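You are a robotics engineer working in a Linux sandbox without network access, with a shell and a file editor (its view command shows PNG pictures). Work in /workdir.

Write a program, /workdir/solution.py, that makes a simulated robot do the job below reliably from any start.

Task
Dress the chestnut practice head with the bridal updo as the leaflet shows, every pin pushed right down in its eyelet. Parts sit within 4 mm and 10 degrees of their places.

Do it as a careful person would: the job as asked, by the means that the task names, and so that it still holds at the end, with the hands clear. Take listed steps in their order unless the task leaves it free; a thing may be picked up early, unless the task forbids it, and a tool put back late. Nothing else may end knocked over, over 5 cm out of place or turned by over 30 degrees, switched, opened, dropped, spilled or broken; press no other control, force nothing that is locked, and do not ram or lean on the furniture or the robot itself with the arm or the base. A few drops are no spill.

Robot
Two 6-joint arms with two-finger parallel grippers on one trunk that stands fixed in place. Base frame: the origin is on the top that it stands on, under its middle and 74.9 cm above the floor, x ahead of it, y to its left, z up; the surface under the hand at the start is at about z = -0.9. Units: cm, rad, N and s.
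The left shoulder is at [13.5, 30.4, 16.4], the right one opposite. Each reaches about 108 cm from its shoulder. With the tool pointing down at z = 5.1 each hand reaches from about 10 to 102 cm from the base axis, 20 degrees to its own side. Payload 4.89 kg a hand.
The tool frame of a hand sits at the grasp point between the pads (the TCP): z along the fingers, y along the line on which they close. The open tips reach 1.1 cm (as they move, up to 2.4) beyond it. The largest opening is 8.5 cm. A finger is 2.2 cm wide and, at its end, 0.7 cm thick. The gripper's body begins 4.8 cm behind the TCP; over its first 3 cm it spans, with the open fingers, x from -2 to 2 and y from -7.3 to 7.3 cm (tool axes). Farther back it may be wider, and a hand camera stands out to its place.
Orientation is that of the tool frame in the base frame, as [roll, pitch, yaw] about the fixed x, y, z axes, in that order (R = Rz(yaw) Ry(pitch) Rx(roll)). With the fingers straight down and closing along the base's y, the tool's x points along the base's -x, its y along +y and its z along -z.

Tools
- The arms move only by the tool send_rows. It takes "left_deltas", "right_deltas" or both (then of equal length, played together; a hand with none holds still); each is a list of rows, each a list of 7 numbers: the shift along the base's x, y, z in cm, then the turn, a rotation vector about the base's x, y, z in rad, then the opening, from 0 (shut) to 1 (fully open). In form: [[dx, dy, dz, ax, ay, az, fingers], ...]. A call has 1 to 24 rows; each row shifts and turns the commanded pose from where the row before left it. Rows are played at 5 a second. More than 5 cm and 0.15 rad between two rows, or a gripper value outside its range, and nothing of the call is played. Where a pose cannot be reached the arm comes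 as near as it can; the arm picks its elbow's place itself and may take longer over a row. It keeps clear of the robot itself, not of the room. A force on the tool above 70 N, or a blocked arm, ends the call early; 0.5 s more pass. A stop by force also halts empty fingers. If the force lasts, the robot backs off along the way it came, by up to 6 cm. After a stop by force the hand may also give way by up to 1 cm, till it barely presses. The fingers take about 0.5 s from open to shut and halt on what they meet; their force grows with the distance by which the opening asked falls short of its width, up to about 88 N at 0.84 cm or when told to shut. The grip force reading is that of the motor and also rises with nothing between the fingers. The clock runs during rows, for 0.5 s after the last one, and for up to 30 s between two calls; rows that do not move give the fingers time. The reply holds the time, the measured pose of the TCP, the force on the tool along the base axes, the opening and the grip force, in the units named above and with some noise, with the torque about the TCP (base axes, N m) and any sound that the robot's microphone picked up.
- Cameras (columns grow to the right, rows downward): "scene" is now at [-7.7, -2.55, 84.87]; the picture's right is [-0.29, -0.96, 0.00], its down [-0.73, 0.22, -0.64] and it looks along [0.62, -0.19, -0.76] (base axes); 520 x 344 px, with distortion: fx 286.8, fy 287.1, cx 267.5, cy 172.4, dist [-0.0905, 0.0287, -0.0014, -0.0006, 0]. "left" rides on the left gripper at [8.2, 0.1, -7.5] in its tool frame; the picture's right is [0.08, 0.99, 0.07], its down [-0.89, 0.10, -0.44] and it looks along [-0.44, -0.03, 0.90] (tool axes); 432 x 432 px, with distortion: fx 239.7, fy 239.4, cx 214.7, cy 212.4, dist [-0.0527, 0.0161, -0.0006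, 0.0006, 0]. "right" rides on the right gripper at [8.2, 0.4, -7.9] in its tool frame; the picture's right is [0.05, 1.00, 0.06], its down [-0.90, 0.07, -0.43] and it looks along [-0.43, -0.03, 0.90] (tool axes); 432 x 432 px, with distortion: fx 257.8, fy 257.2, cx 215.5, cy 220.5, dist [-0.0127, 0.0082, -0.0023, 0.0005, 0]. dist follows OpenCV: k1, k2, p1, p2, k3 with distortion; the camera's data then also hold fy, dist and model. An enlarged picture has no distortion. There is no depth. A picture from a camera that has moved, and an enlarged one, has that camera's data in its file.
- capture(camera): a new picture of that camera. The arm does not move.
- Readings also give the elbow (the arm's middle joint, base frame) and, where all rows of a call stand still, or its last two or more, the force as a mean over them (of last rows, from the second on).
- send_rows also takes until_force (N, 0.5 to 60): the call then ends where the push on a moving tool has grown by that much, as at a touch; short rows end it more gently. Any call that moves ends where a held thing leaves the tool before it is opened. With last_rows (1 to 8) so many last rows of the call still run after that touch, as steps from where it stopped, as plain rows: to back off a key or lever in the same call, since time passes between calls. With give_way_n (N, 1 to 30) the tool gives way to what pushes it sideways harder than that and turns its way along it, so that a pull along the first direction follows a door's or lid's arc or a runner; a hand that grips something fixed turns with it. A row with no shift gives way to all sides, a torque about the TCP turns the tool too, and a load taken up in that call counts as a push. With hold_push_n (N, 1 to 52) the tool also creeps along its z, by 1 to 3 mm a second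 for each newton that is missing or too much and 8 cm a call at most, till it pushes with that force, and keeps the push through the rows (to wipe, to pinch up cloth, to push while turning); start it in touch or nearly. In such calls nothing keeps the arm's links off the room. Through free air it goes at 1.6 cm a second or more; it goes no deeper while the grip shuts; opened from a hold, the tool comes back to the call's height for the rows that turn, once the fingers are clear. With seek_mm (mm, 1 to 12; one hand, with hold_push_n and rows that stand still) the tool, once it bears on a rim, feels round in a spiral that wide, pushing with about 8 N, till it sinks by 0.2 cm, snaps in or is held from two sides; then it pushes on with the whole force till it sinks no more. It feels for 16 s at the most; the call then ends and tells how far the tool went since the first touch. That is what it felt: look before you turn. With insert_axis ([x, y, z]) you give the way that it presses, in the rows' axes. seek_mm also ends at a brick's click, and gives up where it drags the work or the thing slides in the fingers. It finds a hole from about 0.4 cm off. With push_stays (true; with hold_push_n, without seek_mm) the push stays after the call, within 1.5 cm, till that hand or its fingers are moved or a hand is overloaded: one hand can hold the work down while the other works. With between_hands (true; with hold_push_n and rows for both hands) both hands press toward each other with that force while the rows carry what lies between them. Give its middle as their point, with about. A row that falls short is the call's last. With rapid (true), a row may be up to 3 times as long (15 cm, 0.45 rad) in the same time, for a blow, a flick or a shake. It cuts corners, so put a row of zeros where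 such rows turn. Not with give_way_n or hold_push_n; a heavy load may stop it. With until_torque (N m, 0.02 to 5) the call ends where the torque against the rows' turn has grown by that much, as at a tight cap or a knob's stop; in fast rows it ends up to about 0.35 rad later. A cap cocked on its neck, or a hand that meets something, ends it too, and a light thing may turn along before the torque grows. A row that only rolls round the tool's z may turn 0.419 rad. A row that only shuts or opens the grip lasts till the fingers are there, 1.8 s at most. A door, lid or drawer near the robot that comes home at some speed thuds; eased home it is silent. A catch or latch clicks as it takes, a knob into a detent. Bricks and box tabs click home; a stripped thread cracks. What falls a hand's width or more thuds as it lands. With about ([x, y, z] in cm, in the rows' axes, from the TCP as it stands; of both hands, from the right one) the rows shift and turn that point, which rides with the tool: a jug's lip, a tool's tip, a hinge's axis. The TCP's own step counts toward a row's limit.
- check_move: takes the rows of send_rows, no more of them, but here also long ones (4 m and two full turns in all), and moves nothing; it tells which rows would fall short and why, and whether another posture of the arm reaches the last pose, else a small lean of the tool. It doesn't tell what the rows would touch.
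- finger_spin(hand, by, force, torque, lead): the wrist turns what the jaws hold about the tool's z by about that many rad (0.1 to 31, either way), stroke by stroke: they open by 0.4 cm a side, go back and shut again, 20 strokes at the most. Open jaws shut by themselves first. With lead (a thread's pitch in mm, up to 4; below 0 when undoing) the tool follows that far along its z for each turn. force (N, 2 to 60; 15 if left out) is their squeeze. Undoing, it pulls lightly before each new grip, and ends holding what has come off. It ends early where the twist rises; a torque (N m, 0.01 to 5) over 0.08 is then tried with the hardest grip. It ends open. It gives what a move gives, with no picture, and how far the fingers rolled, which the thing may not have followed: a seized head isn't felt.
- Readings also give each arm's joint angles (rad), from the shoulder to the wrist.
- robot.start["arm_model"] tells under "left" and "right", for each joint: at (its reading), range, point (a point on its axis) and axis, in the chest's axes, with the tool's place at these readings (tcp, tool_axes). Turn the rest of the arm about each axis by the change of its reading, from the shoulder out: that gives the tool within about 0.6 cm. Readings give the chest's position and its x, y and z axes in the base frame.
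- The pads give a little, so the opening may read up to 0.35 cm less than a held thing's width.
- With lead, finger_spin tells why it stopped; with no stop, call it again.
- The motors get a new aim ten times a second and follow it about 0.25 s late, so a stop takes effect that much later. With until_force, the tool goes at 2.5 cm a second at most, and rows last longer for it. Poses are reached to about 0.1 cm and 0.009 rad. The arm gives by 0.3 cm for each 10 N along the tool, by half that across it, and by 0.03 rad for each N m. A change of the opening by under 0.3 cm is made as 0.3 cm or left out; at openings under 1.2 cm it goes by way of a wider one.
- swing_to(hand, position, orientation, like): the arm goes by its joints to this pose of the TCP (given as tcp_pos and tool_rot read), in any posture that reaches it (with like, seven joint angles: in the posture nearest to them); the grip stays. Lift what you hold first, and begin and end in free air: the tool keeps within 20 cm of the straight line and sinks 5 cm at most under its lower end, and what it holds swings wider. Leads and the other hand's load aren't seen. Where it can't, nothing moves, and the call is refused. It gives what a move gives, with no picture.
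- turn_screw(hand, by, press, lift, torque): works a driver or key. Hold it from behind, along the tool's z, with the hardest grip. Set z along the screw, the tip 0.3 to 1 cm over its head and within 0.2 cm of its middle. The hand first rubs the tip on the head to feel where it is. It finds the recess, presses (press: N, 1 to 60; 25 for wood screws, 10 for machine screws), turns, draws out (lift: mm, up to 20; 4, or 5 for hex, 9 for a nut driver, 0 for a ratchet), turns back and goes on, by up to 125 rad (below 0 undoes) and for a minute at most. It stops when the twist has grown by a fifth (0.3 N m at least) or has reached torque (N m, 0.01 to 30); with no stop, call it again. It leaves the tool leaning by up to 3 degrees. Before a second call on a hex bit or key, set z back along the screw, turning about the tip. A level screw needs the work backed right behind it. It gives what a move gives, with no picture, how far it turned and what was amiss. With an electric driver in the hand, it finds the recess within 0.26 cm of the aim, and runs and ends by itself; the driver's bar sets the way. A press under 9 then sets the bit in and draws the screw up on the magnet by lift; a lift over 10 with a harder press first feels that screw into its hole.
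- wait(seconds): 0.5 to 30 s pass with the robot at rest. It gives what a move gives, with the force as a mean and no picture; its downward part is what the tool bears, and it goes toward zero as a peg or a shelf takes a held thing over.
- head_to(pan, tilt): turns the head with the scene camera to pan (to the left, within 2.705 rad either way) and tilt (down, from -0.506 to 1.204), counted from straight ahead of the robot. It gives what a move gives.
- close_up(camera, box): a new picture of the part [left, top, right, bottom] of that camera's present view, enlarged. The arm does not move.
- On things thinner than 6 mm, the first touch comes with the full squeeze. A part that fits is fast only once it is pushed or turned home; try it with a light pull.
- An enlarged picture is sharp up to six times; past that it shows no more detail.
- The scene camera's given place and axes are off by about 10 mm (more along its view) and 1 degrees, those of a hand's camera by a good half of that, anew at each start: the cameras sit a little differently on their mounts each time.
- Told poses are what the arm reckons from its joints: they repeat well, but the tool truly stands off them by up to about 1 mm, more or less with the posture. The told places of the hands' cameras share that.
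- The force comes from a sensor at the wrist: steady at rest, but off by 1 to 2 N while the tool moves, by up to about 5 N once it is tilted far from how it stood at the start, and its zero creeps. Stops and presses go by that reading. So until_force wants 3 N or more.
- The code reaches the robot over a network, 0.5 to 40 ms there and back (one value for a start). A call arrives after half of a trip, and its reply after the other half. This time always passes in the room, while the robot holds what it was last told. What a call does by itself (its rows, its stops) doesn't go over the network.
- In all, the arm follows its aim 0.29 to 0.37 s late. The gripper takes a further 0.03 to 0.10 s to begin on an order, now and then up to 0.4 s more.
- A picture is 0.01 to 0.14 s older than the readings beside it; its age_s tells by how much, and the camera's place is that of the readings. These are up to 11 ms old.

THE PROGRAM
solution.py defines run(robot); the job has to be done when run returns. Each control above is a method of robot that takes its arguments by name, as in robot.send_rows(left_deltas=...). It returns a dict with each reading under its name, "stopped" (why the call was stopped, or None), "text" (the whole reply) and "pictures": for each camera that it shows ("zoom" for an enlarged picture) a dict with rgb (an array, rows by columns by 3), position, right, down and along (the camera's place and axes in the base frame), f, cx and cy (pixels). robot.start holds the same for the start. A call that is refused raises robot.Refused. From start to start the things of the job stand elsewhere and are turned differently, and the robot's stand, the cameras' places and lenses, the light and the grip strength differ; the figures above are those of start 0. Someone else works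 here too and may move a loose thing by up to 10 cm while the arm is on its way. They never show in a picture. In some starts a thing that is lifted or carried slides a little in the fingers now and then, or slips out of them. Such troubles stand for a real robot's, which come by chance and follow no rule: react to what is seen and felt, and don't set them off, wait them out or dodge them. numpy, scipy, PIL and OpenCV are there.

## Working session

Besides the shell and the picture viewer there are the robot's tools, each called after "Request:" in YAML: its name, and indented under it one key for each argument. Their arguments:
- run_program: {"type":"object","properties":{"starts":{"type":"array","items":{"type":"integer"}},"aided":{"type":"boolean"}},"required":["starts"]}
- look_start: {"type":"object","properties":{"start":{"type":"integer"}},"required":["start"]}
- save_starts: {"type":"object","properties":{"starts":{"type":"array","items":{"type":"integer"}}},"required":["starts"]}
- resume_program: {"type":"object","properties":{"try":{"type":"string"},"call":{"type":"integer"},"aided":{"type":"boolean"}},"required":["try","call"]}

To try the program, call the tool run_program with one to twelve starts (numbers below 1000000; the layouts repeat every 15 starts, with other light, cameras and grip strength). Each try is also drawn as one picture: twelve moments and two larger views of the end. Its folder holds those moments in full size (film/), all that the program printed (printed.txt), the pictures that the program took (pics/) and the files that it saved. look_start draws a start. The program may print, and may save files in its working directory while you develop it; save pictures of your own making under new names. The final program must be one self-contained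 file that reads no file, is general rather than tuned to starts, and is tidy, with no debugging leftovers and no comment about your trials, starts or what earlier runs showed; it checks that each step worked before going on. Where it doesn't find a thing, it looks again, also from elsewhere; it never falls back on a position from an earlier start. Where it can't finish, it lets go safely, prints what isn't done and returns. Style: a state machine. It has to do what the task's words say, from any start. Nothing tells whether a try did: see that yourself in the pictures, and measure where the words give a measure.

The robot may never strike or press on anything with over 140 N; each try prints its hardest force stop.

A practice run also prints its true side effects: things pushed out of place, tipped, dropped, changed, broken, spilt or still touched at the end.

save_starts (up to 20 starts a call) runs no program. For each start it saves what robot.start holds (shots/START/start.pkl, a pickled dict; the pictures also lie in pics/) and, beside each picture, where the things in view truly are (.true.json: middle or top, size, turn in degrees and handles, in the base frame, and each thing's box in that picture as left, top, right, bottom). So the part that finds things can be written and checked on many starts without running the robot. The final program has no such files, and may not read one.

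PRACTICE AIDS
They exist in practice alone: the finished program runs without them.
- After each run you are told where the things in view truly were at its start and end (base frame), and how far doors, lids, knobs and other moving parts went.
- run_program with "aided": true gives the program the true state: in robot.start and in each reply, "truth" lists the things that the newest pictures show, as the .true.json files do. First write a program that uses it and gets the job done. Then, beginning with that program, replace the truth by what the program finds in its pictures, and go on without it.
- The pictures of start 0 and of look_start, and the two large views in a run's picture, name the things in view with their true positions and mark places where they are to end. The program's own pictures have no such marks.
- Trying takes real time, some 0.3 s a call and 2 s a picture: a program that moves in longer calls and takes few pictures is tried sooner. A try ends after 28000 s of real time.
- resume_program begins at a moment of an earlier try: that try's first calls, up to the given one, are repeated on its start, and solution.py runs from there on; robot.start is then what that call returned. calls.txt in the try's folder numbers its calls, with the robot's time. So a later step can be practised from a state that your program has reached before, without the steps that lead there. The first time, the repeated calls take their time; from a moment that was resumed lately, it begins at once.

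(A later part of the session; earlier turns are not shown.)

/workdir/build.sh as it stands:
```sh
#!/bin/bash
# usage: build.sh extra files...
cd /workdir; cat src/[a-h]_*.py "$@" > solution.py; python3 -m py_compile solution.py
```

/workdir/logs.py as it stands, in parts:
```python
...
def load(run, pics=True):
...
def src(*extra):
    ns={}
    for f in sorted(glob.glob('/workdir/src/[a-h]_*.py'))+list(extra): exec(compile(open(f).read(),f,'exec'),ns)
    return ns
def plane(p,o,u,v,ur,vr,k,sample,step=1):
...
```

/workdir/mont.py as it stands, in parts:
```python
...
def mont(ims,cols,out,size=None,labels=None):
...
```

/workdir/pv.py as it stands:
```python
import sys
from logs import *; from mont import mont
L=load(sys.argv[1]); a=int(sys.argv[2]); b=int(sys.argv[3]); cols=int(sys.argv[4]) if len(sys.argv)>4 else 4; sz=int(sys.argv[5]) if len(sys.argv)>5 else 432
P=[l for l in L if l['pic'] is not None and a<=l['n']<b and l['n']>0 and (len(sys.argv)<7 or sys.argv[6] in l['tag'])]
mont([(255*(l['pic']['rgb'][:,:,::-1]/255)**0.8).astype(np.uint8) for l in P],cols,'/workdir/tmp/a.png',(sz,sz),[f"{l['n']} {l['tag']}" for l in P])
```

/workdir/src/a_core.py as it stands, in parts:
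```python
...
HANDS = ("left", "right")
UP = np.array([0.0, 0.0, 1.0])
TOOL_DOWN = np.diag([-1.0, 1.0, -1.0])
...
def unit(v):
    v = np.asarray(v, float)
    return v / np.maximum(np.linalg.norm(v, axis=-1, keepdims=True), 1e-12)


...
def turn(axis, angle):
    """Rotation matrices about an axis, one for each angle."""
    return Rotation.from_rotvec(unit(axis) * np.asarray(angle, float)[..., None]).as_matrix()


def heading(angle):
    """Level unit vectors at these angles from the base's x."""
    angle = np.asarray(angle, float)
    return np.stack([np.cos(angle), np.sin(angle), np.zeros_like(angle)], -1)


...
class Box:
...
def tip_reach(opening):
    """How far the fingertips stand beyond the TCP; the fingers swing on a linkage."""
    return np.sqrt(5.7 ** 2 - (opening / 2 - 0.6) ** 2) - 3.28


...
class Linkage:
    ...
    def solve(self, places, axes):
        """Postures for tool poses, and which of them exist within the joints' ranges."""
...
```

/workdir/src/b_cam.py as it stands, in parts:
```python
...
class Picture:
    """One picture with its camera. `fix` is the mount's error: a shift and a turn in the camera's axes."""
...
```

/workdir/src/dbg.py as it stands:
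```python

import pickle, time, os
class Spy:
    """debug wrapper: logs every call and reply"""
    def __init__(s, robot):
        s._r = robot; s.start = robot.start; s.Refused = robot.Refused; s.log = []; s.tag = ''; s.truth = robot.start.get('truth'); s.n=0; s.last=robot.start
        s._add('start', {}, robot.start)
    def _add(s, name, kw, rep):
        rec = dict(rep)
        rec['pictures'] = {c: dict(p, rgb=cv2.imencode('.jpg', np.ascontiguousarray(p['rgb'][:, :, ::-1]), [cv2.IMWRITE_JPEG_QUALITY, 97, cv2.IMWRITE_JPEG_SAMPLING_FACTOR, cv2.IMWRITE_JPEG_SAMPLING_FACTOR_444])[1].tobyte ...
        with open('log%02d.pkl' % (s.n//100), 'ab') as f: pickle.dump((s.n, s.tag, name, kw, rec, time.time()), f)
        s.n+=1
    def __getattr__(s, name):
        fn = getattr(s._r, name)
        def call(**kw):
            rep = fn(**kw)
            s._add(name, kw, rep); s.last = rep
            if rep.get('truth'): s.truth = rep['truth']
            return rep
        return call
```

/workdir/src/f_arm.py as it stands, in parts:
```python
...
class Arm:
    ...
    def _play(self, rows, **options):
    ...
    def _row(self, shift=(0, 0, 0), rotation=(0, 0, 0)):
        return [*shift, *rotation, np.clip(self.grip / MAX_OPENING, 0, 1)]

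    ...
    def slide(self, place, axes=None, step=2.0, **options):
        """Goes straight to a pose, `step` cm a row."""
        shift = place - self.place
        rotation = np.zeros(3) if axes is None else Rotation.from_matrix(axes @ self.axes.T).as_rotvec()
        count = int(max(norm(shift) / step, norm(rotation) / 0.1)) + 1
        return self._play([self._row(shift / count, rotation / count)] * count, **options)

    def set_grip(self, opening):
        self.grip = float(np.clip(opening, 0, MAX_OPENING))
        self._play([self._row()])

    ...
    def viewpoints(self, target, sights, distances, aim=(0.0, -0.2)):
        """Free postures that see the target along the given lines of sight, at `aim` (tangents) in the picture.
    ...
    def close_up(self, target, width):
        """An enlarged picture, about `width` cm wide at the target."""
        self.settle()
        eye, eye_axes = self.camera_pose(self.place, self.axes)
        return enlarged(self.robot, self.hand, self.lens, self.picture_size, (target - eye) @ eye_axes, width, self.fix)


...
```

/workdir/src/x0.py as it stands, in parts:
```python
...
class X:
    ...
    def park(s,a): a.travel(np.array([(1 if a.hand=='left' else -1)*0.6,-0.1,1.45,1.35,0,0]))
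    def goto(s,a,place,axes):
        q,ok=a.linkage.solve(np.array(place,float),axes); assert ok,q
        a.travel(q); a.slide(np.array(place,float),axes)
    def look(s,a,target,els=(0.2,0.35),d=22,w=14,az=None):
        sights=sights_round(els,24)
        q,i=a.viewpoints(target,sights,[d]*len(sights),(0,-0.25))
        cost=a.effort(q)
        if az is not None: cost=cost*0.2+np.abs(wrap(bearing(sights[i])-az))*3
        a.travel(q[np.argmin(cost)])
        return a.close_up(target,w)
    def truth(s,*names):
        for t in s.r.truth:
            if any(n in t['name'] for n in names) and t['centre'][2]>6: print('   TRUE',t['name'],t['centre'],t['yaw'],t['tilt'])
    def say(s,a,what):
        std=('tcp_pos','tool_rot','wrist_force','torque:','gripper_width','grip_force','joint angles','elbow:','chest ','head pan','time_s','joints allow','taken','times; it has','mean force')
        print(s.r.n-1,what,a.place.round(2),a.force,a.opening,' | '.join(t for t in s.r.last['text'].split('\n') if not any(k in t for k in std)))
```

```bash
cd /workdir
cat > src/x3.py <<'E'

def pose_for(a,place,yaw,tilt=np.eye(3)):
    for y in (yaw,yaw+np.pi):
        A=tilt@turn(UP,y-np.pi/2)@TOOL_DOWN
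        q,ok=a.linkage.solve(place,A)
        if ok and abs(q[5])<np.pi/2+0.05: return A
    raise Exception(str(q))

def run(robot):
    x=X(robot); a=x.L; b=x.R
    C=np.array([82.35,12.59,21.5])
    pin=np.array([82.0,50.8,3.95])
    a.set_grip(2.6)
    P=pin+(tip_reach(1.5)-0.5)*UP
    x.goto(a,P+4*UP,pose_for(a,P,np.radians(119))); a.close_up(pin,8)
    a.slide(P,step=0.5); a.set_grip(0.9); x.say(a,'grip')
    for k in range(4):
        a._play([a._row((0,0,0.3))]); x.say(a,'pull')
    a.slide(P+4*UP); a.close_up(pin+4*UP,6); x.truth('pearl')
    ang=np.radians(167.2); E=C+6.09*heading(ang)
    Q=E+(P[2]-1.1)*UP
    x.goto(a,Q+2*UP,pose_for(a,Q,ang+np.pi/2))
    x.look(b,E+UP,(0.35,0.5),17,8,az=ang-np.pi/2-0.5)
    a.slide(Q+0.2*UP); b.close_up(E+UP,8); a.close_up(E,6); x.truth('pearl')
    f0=a.force[2]
    for k in range(22):
        a._play([a._row((0,0,-0.2))]); x.say(a,'in')
        if a.force[2]-f0>25: break
    b.close_up(E+UP,8); x.truth('pearl','ring')
    a.slide(a.place+(a.force[2]-f0)/15*UP); x.say(a,'ease')
    a.set_grip(2.4); b.close_up(E+UP,8); x.truth('pearl','ring')
    a.slide(a.place+3*UP); b.close_up(E+UP,8); x.truth('pearl','ring')
E
./build.sh src/dbg.py src/x0.py src/x3.py
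```

```text
(no output)
```

Request:
resume_program:
  try: "017_start4"
  call: 89
  aided: true

```text
start 4: the program crashed; ended at 155 s after 17 calls; force stops 0; side effects: updo pearl is still touched; picture: runs/019_start4/film.png
truly, at the start (base frame, cm): hair bun middle [73.4, -16.9, 1.3], turned 151.0 degrees; plait ring middle [58.7, 24.8, 0.7], turned 122.0 degrees; pin curl middle [91.1, 3.9, 1.8], turned 125.0 degrees; pin curl middle [96.1, 1.1, 1.8], turned -73.0 degrees; pin curl middle [85.0, -0.1, 1.8], turned -163.0 degrees; pin curl middle [79.6, -29.9, 1.8], turned -45.0 degrees; pin curl middle [91.3, -4.2, 1.8], turned -155.0 degrees; pearl pin middle [86.6, 42.6, 2.9], turned 119.0 degrees; blossom pin middle [82.4, 40.2, 2.7], turned 64.0 degrees; rose pin middle [83.1, -20.7, 0.5], turned -177.0 degrees; leaflet middle [53.6, -23.4, 12.8], turned 92.0 degrees
truly, at the end (base frame, cm): hair bun middle [82.4, 12.7, 22.0], turned 91.0 degrees; plait ring middle [82.3, 12.6, 20.5], turned 122.0 degrees; pin curl middle [91.1, 3.9, 1.8], turned 125.0 degrees; pin curl middle [96.1, 1.1, 1.8], turned -73.0 degrees; pin curl middle [85.0, -0.1, 1.8], turned -163.0 degrees; pin curl middle [79.6, -29.9, 1.8], turned -45.0 degrees; pin curl middle [91.3, -4.2, 1.8], turned -155.0 degrees; pearl pin middle [86.6, 42.6, 2.9], turned 119.0 degrees; blossom pin middle [82.4, 40.2, 2.7], turned 64.0 degrees; pearl pin middle [84.3, 46.7, 2.9], turned -179.0 degrees; blossom pin middle [78.5, 42.3, 2.7], turned -174.0 degrees; pearl pin middle [76.4, 14.0, 25.2], turned 135.0 degrees; blossom pin middle [77.8, 48.5, 2.7], turned 158.0 degrees; pearl pin middle [79.6, 54.9, 2.9], turned 17.0 degrees; blossom pin middle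 [72.9, 52.5, 2.7], turned 134.0 degrees; rose pin middle [83.1, -20.7, 0.5], turned -177.0 degrees
8 grip [82.02 50.78  5.91] [-0.4  0.   0.6] 1.44 
9 pull [82.   50.78  6.1 ] [-0.5  0.4  0.5] 1.44 
10 pull [82.01 50.79  6.45] [-0.4 -0.1  0.5] 1.44 
11 pull [82.02 50.79  6.76] [-0.5 -0.1  0.3] 1.44 
12 pull [82.04 50.79  7.04] [-0.5  0.1 -0.1] 1.44 
   TRUE pearl pin [81.9, 50.8, 6.9] 177.0 0
Traceback (most recent call last):
  File "solution.py", line 741, in run
    x.look(b,E+UP,(0.35,0.5),17,8,az=ang-np.pi/2-0.5)
    ~~~~~~^^^^^^^^^^^^^^^^^^^^^^^^^^^^^^^^^^^^^^^^^^^
  File "solution.py", line 711, in look
    a.travel(q[np.argmin(cost)])
               ~~~~~~~~~^^^^^^
ValueError: attempt to get argmin of an empty sequence
```

```bash
cd /workdir && python3 - <<'E'
s=open('src/x0.py').read()
s=s.replace('''        q,i=a.viewpoints(target,sights,[d]*len(sights),(0,-0.25))
''','''        for dd in (d,d+6,d+12,d+20):
            q,i=a.viewpoints(target,sights,[dd]*len(sights),(0,-0.25))
            if len(q)>3: break
''')
open('src/x0.py','w').write(s)
E
./build.sh src/dbg.py src/x0.py src/x3.py
```

```text
(no output)
```

Request:
resume_program:
  try: "017_start4"
  call: 89
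  aided: true

```text
start 4: the program ran to its end; ended at 184 s after 50 calls; force stops 0; side effects: the hand isn't clear of updo bun; picture: runs/020_start4/film.png
truly, at the start (base frame, cm): hair bun middle [73.4, -16.9, 1.3], turned 151.0 degrees; plait ring middle [58.7, 24.8, 0.7], turned 122.0 degrees; pin curl middle [91.1, 3.9, 1.8], turned 125.0 degrees; pin curl middle [96.1, 1.1, 1.8], turned -73.0 degrees; pin curl middle [85.0, -0.1, 1.8], turned -163.0 degrees; pin curl middle [79.6, -29.9, 1.8], turned -45.0 degrees; pin curl middle [91.3, -4.2, 1.8], turned -155.0 degrees; pearl pin middle [86.6, 42.6, 2.9], turned 119.0 degrees; blossom pin middle [82.4, 40.2, 2.7], turned 64.0 degrees; rose pin middle [83.1, -20.7, 0.5], turned -177.0 degrees; leaflet middle [53.6, -23.4, 12.8], turned 92.0 degrees
truly, at the end (base frame, cm): hair bun middle [82.4, 12.7, 22.0], turned 91.0 degrees; plait ring middle [82.3, 12.6, 20.5], turned 122.0 degrees; pin curl middle [91.1, 3.9, 1.8], turned 125.0 degrees; pin curl middle [96.1, 1.1, 1.8], turned -73.0 degrees; pin curl middle [85.0, -0.1, 1.8], turned -163.0 degrees; pin curl middle [79.6, -29.9, 1.8], turned -45.0 degrees; pin curl middle [91.3, -4.2, 1.8], turned -155.0 degrees; pearl pin middle [86.6, 42.6, 2.9], turned 119.0 degrees; blossom pin middle [82.4, 40.2, 2.7], turned 64.0 degrees; pearl pin middle [84.3, 46.7, 2.9], turned -179.0 degrees; blossom pin middle [78.5, 42.3, 2.7], turned -174.0 degrees; pearl pin middle [76.4, 14.0, 21.5], turned 134.0 degrees; blossom pin middle [77.8, 48.5, 2.7], turned 158.0 degrees; pearl pin middle [79.6, 54.9, 2.9], turned 17.0 degrees; blossom pin middle [72.9, 52.5, 2.7], turned 134.0 degrees; rose pin middle [83.1, -20.7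, 0.5], turned -177.0 degrees
8 grip [82.02 50.78  5.88] [-0.9  0.   0.6] 1.44 
9 pull [82.01 50.78  6.17] [-0.1  0.4  0.7] 1.44 
10 pull [82.02 50.79  6.47] [-0.6  0.6  0.2] 1.44 
11 pull [82.02 50.79  6.78] [0.2 0.  0.5] 1.44 
12 pull [82.05 50.79  7.07] [0.  0.1 0.9] 1.44 
   TRUE pearl pin [81.9, 50.8, 6.9] 177.0 0
   TRUE pearl pin [76.3, 14.0, 23.5] 135.0 0
25 in [76.42 13.91 26.26] [0.3 0.1 1.1] 1.44 
26 in [76.42 13.91 26.06] [-0.2 -0.2  0.8] 1.44 
27 in [76.41 13.91 25.83] [-0.3  0.   0.3] 1.44 
28 in [76.41 13.92 25.63] [0.3 0.1 1. ] 1.44 
29 in [76.42 13.94 25.47] [0.1 0.2 1.2] 1.44 
30 in [76.41 13.92 25.25] [0.  0.3 0.6] 1.44 
31 in [76.41 13.93 25.03] [-0.3 -0.2  0.8] 1.44 
32 in [76.41 13.91 24.84] [-0.5  0.2  0.4] 1.44 
33 in [76.41 13.97 24.69] [-0.3  0.2  0.3] 1.44 
34 in [76.43 13.95 24.47] [0.  0.5 1.3] 1.44 
35 in [76.42 13.95 24.45] [-0.6  0.8  4.6] 1.44 
36 in [76.42 13.95 24.44] [-1.4  1.2  8.7] 1.44 
37 in [76.42 13.95 24.44] [-1.4  1.1 10.8] 1.44 
38 in [76.42 13.95 24.44] [-1.8  1.3 14.4] 1.44 
39 in [76.42 13.96 24.28] [-1.5  0.7 15.5] 1.44 
40 in [76.44 13.96 24.04] [-0.9  1.  16.2] 1.44 
41 in [76.44 13.95 23.93] [-1.7  0.7 16.7] 1.44 
42 in [76.44 13.95 23.93] [-2.6  0.9 20.1] 1.44 
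43 in [76.43 13.95 23.93] [-3.3  1.1 23.7] 1.44 
44 in [76.43 13.95 23.93] [-4.1  1.3 27.5] 1.44 
   TRUE plait ring [82.3, 12.6, 20.5] 122.0 1
   TRUE pearl pin [76.3, 14.0, 21.5] 135.0 1
46 ease [76.43 13.97 24.23] [0.1 0.4 0.4] 1.44 
   TRUE plait ring [82.3, 12.6, 20.5] 122.0 0
   TRUE pearl pin [76.4, 14.0, 21.5] 134.0 0
   TRUE plait ring [82.3, 12.6, 20.5] 122.0 0
   TRUE pearl pin [76.4, 14.0, 21.5] 134.0 0
```

```bash
cd /workdir && python3 pv.py runs/020_start4 1 100 4 400; tail -1 runs/020_start4/calls.txt; python3 -c "
from logs import *
L=load('runs/020_start4',False)
print(L[41]['rep']['text']); print(L[41]['rep'].keys())"
```

```text
139 184.5 s close_up
time_s: 178.3
left_tcp_pos: [76.44, 13.95, 23.93]
left_tool_rot: [3.14, 0.008, 2.918]
left_wrist_force: [-1.7, 0.7, 16.7]
left_torque: [-0.05, 0.0, 0.02]
left_gripper_width: 1.44
left_grip_force: 22.3
left_joint angles: [0.201, 0.637, 0.0, 0.998, 1.644, 1.571, -0.021]
left_elbow: [30.69, 36.2, 50.48]
right_tcp_pos: [71.5, 5.43, 32.23]
right_tool_rot: [2.993, 0.956, -2.278]
right_wrist_force: [1.7, -0.1, -1.1]
right_torque: [0.06, -0.07, 0.08]
right_gripper_width: 5.24
right_grip_force: 0.1
right_joint angles: [0.284, 0.463, 0.0, 1.52, 2.787, 0.969, -0.393]
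right_elbow: [24.01, -36.0, 54.39]
left joints allow a turn about the tool's z of: [2.967, -2.967]
chest position: [-0.01, -0.01, 16.42]
chest axes: [[1.0, 0.0, 0.0004], [0.0, 1.0, 0.0001], [-0.0004, -0.0001, 1.0]]
head pan, tilt: [0.045, 0.806]
dict_keys(['stopped', 'text', 'time_s', 'left_tcp_pos', 'left_tool_rot', 'left_wrist_force', 'left_torque', 'left_gripper_width', 'left_grip_force', 'left_joint angles', 'left_elbow', 'right_tcp_pos', 'right_tool_rot', 'right_wrist_force', 'right_torque', 'right_gripper_width', 'right_grip_force', 'right_joint angles', 'right_elbow', "left joints allow a turn about the tool's z of", 'chest position', 'chest axes', 'head pan, tilt', 'truth', 'pictures'])
```

View /workdir/tmp/a.png

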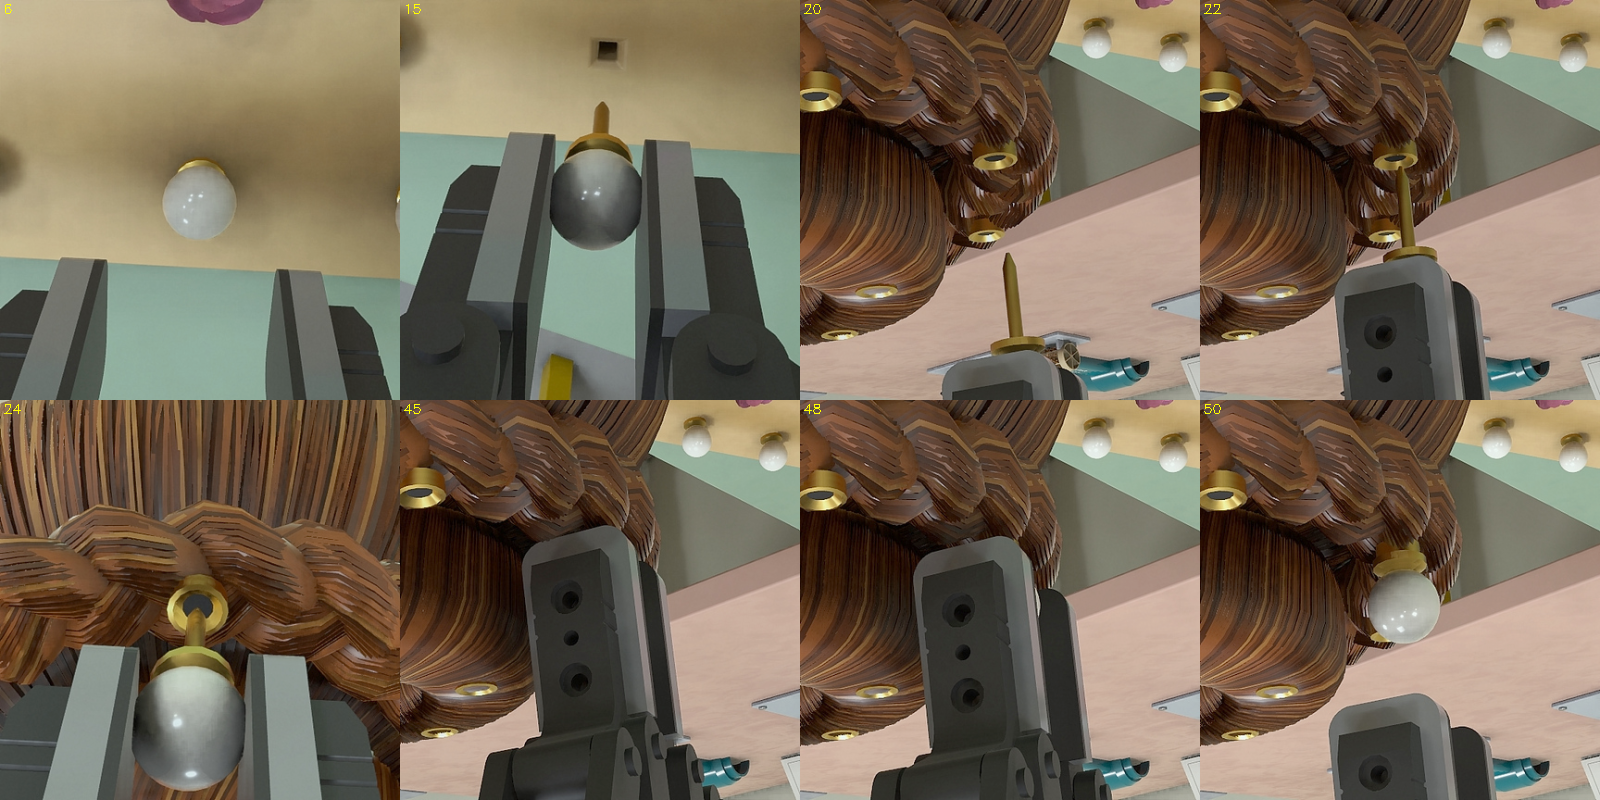

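```bash
cd /workdir
cat > /tmp/v.py <<'E'
import sys; sys.path.insert(0,'/workdir')
from logs import *; from mont import mont
ims=[];lab=[]
rng=np.random.default_rng(1)
for n in (0,2,3,6,7,8,9,10,11,12,13):
    L=load(f'/workdir/runs/007_start{n}')
    for name,k in (('pin_curl',4),('rose_pin',2),('blossom_pin',2),('pearl_pin',1)):
        P=[l for l in L if l['pic'] is not None and name in l['tag']]
        idx=rng.permutation(len(P))[:k] if name=='pin_curl' else np.arange(len(P))[-k:]
        for j in range(k):
            l=P[idx[j%len(idx)]]
            ims.append(l['pic']['rgb'][60:-60,60:-60,::-1]); lab.append(f"{n}:{l['n']}")
mont(ims,9,'/workdir/tmp/a.png',(190,190),lab)
E
python3 /tmp/v.py
```

```text
(no output)
```

View /workdir/tmp/a.png

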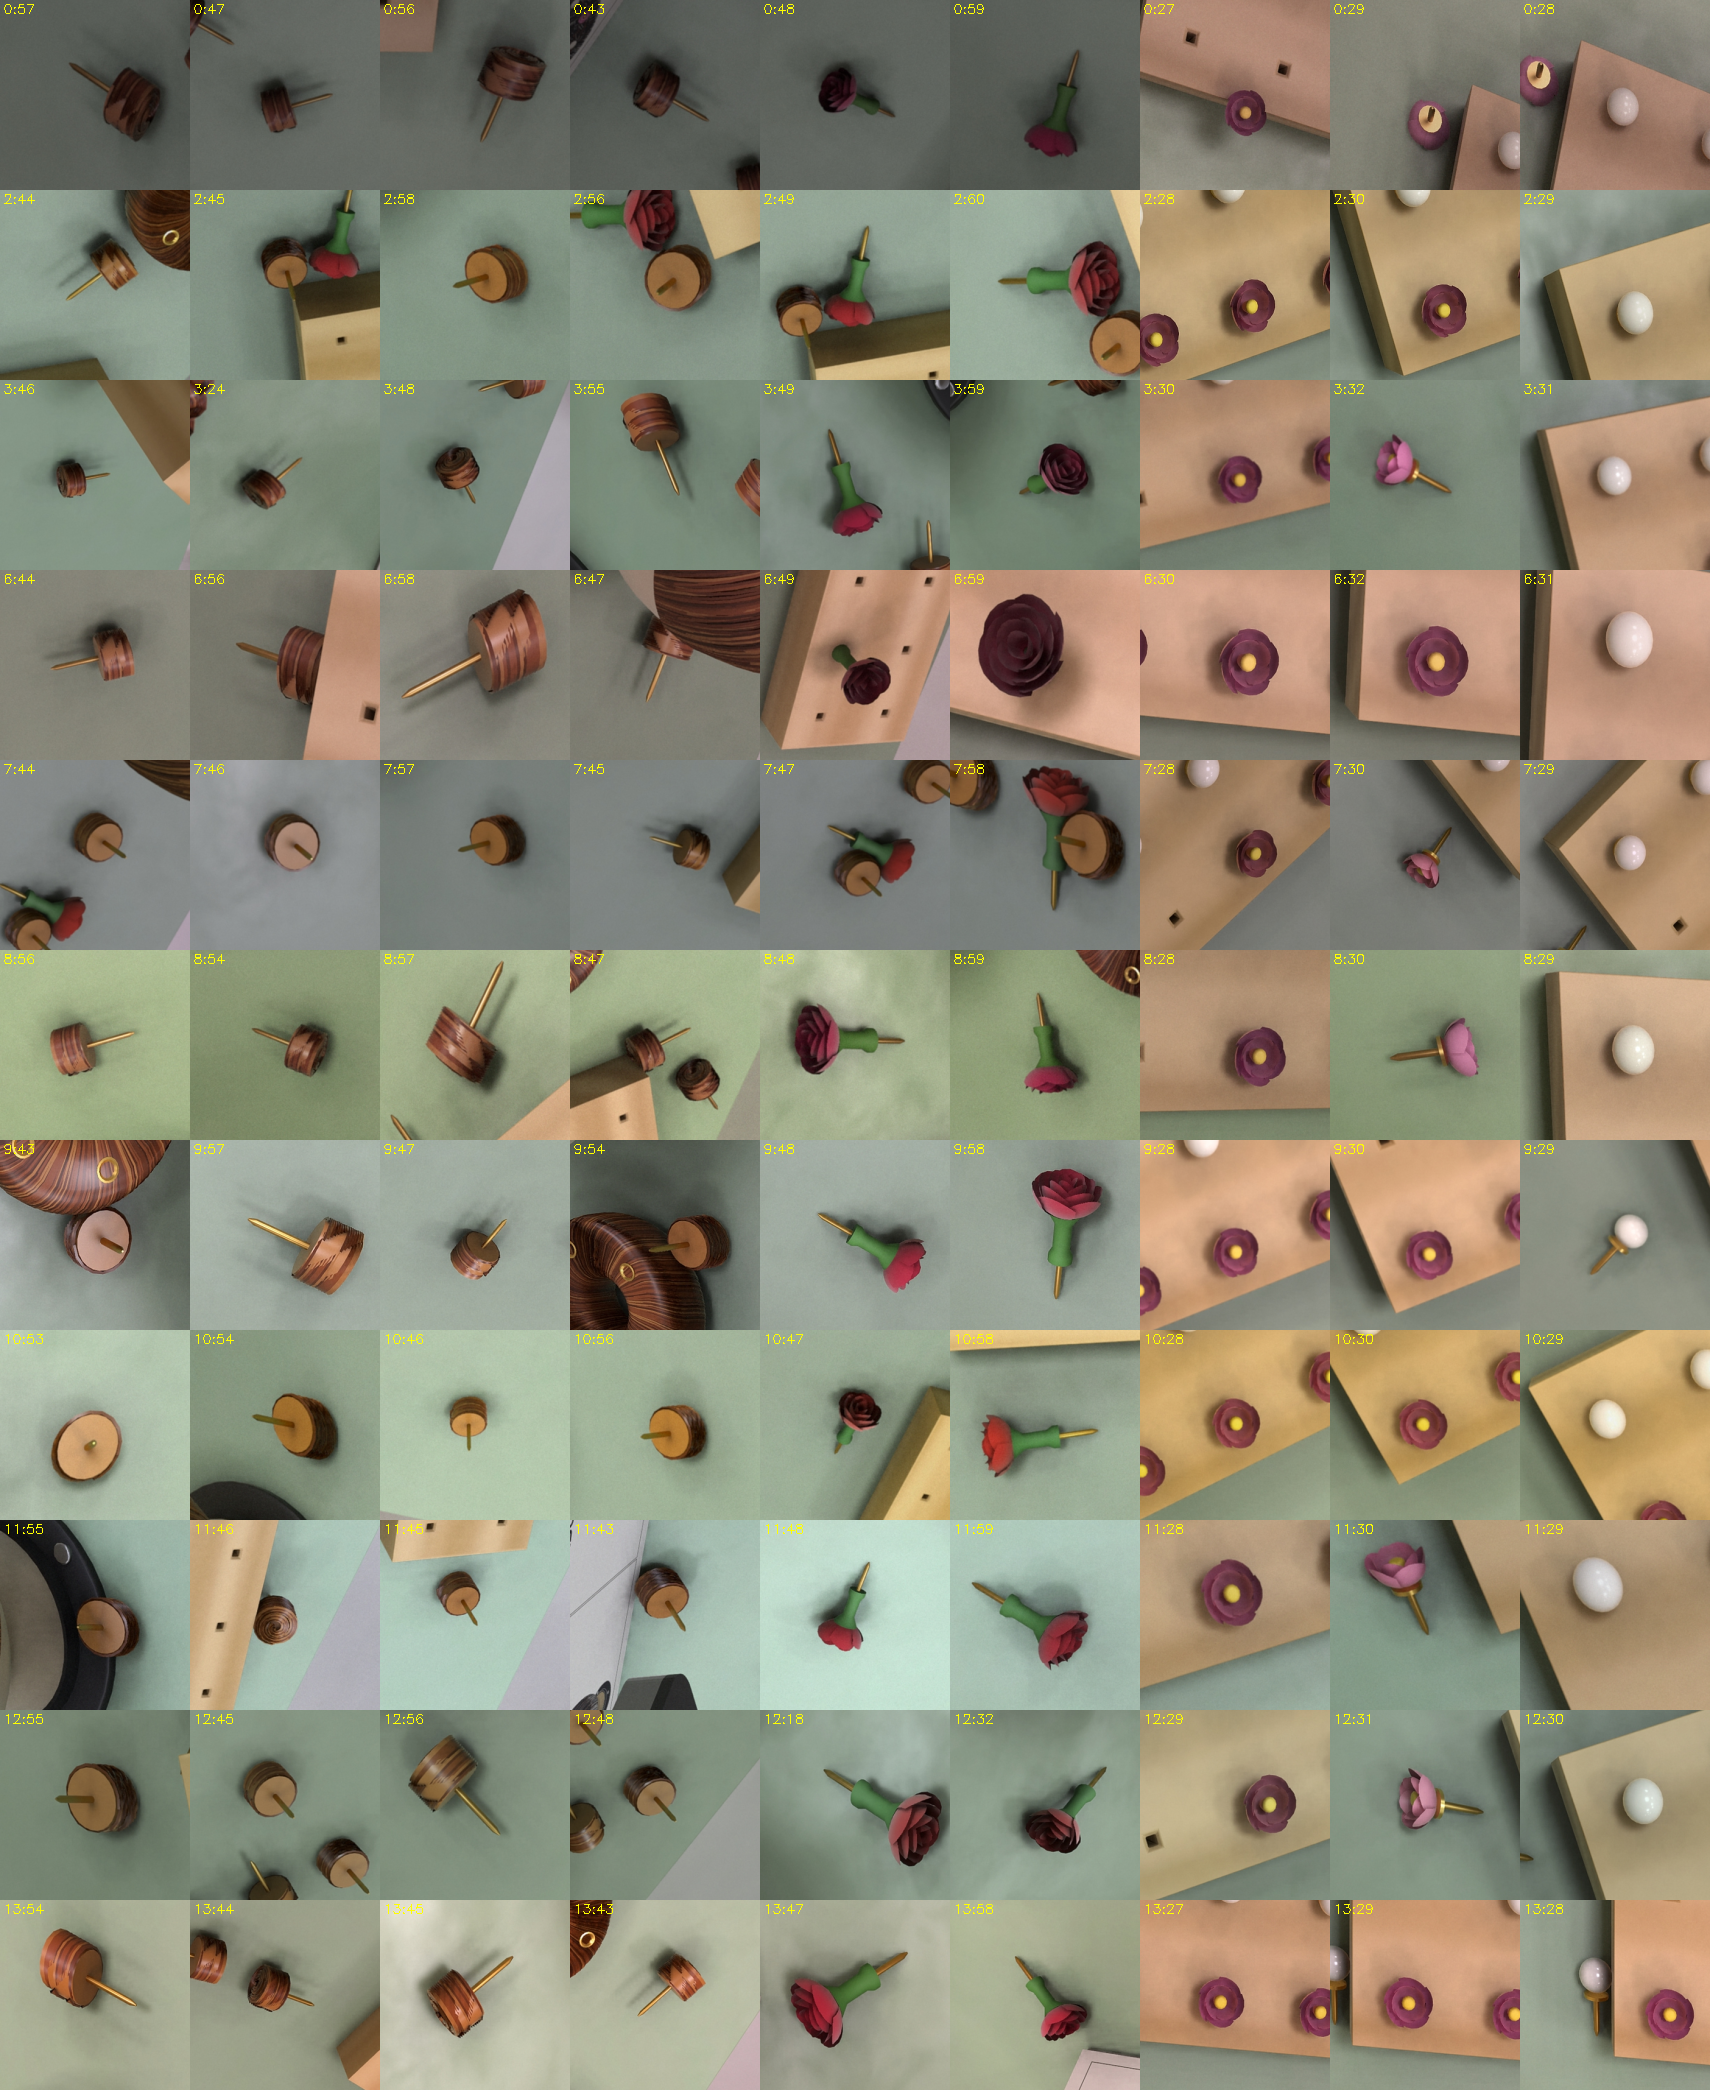

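```bash
cd /workdir
python3 - <<'E'
import json
for a,b in ((0,15),(2,17),(3,18),(4,19)):
    A,B=[{(t['name'],round(t['centre'][0]),round(t['centre'][1]),t['tilt'],t['size'][0]) for t in json.load(open(f'/workdir/shots/{n}/pics/000_scene.true.json'))['things']} for n in (a,b)]
    print(a,b,len(A),len(B),len(A&B),sorted(A-B),sorted(B-A))
E
cat > src/x3.py <<'E'

def run(robot):
    x=X(robot); a=x.L; b=x.R
    a.slide(a.place+3*UP); x.obst.append(Box([75,0,0],np.eye(3),[84,160,10]))
    x.park(a); x.park(b); a.set_grip(8.5); b.set_grip(8.5)
    x.r.tag='rose'
    x.look(b,np.array([83.1,-20.7,0.8]),(1.45,),22,8); x.look(b,np.array([83.1,-20.7,0.8]),(0.8,),22,8,az=np.pi)
    x.r.tag='curl'
    for az in (1.6,-2.4): x.look(b,np.array([79.6,-29.9,1.8]),(0.45,0.6),22,6,az=az)
    x.r.tag='leaf'
    for az in (1.6,2.4): x.look(b,np.array([53.6,-35,12]),(0.35,0.5),45,60,az=az)
    x.park(b)
    x.r.tag='blossom'
    for az in (0,-1.2): x.look(a,np.array([72.9,52.5,2.7]),(0.3,0.45),20,5,az=az)
    x.r.tag='leaf'
    for az in (-1.6,-0.9): x.look(a,np.array([53.6,-10,12]),(0.2,0.35),40,50,az=az)
    x.r.tag='head'
    for az in (-1.6,-0.2): x.look(a,x.top-12*UP,(0.1,0.2),35,32,az=az)
    x.park(a)
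E
./build.sh src/dbg.py src/x0.py src/x3.py
```

```text
0 15 13 16 6 [('blossom pin', 91, -4, 180, 1.8), ('pin curl', 57, -38, 90, 2.4), ('pin curl', 64, -41, 90, 2.4), ('pin curl', 65, -65, 90, 2.4), ('pin curl', 80, -43, 90, 2.4), ('pin curl', 81, -49, 90, 2.4), ('rose pin', 60, -52, 73, 2.8)] [('blossom pin', 84, -1, 69, 1.8), ('blossom pin', 88, 16, 6, 1.8), ('pearl pin', 94, 12, 0, 1.4), ('pearl pin', 96, 16, 0, 1.4), ('pin curl', 54, -38, 180, 2.4), ('pin curl', 61, -43, 180, 2.4), ('pin curl', 68, -66, 180, 2.4), ('pin curl', 79, -42, 90, 2.4), ('pin curl', 80, -50, 90, 2.4), ('rose pin', 60, -53, 73, 2.8)]
2 17 16 16 15 [('rose pin', 75, -29, 74, 3.2)] [('rose pin', 75, -28, 73, 3.2)]
3 18 16 16 10 [('blossom pin', 84, 40, 69, 1.9), ('pin curl', 58, -3, 90, 2.5), ('pin curl', 77, -20, 90, 2.5), ('pin curl', 82, -54, 90, 2.5), ('pin curl', 89, -18, 90, 2.5), ('rose pin', 71, -18, 73, 2.8)] [('blossom pin', 84, 39, 90, 1.9), ('pin curl', 59, -2, 90, 2.5), ('pin curl', 76, -21, 90, 2.5), ('pin curl', 82, -53, 90, 2.5), ('pin curl', 89, -19, 90, 2.5), ('rose pin', 71, -17, 73, 2.8)]
4 19 11 16 11 [] [('blossom pin', 73, 52, 3, 2.0), ('blossom pin', 78, 42, 5, 2.0), ('blossom pin', 78, 48, 0, 2.0), ('pearl pin', 80, 55, 0, 1.5), ('pearl pin', 82, 51, 0, 1.5)]
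```

Request:
resume_program:
  try: "020_start4"
  call: 139
  aided: true

```text
start 4: the program ran to its end; ended at 279 s after 49 calls; force stops 0; side effects: none; picture: runs/021_start4/film.png
truly, at the start (base frame, cm): hair bun middle [73.4, -16.9, 1.3], turned 151.0 degrees; plait ring middle [58.7, 24.8, 0.7], turned 122.0 degrees; pin curl middle [91.1, 3.9, 1.8], turned 125.0 degrees; pin curl middle [96.1, 1.1, 1.8], turned -73.0 degrees; pin curl middle [85.0, -0.1, 1.8], turned -163.0 degrees; pin curl middle [79.6, -29.9, 1.8], turned -45.0 degrees; pin curl middle [91.3, -4.2, 1.8], turned -155.0 degrees; pearl pin middle [86.6, 42.6, 2.9], turned 119.0 degrees; blossom pin middle [82.4, 40.2, 2.7], turned 64.0 degrees; rose pin middle [83.1, -20.7, 0.5], turned -177.0 degrees; leaflet middle [53.6, -23.4, 12.8], turned 92.0 degrees
truly, at the end (base frame, cm): hair bun middle [82.4, 12.7, 22.0], turned 91.0 degrees; plait ring middle [82.3, 12.6, 20.5], turned 122.0 degrees; pin curl middle [91.1, 3.9, 1.8], turned 125.0 degrees; pin curl middle [96.1, 1.1, 1.8], turned -73.0 degrees; pin curl middle [85.0, -0.1, 1.8], turned -163.0 degrees; pin curl middle [79.6, -29.9, 1.8], turned -45.0 degrees; pin curl middle [91.3, -4.2, 1.8], turned -155.0 degrees; pearl pin middle [86.6, 42.6, 2.9], turned 119.0 degrees; blossom pin middle [82.4, 40.2, 2.7], turned 64.0 degrees; pearl pin middle [84.3, 46.7, 2.9], turned -179.0 degrees; pearl pin middle [76.4, 14.0, 21.5], turned 134.0 degrees; rose pin middle [83.1, -20.7, 0.5], turned -177.0 degrees
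```

```bash
cd /workdir && tail -1 runs/021_start4/calls.txt; cat > /tmp/v.py <<'E'
import sys; sys.path.insert(0,'/workdir')
from logs import *; from mont import mont
globals().update(src())
FIX={h:pickle.load(open(f'/workdir/runs/011_start4/{h}.pkl','rb'))[1] for h in HANDS}
L=load('/workdir/runs/021_start4')
def pics(L,tag): return [Picture(l['pic'],FIX[l['kw']['camera']]) for l in L if l['tag']==tag and l['name']=='close_up']
ims=[]
def side(p,tip,u,ur,vr,k=100,step=0.2):
    w=unit(np.cross(u,tip-p.place)); return plane(p,np.array(tip,float),w,u,ur,vr,k,sample,step)
r=pics(L,'rose')
ims.append(plane(r[0],np.array([83.1,-20.7,0.5]),np.array([1.,0,0]),np.array([0,1.,0]),(-4,4),(-2.4,2.4),75,sample,0.2))
ims.append(side(pics(L,'curl')[0],np.array([79.6,-29.9,-0.39]),UP,(-2,2),(-0.4,4.6)))
ims.append(side(pics(L,'blossom')[0],np.array([72.9,52.5,1.1]),UP,(-2,2),(-0.4,4.6)))
L2=load('/workdir/runs/020_start4')
for n,z in ((22,21.7),(50,19.65)): ims.append(side(Picture(L2[n]['pic'],FIX['right']),np.array([76.41,13.94,z]),UP,(-2,2),(-0.4,4.6)))
ims.append(side(pics(L,'blossom')[1],np.array([72.9,52.5,1.1]),UP,(-2,2),(-0.4,4.6)))
print([np.degrees(np.arcsin(unit(p.place-c)[2])) for p,c in ((pics(L,'curl')[0],[79.6,-29.9,1]),(pics(L,'blossom')[0],[72.9,52.5,3]))])
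mont(ims,3,'/workdir/tmp/a.png')
mont([p.rgb[:,:,::-1] for t in ('leaf','head') for p in pics(L,t)],3,'/workdir/tmp/b.png')
E
python3 /tmp/v.py
```

```text
188 279.1 s send_rows
[np.float64(35.97091051135387), np.float64(25.03929848881312)]
```

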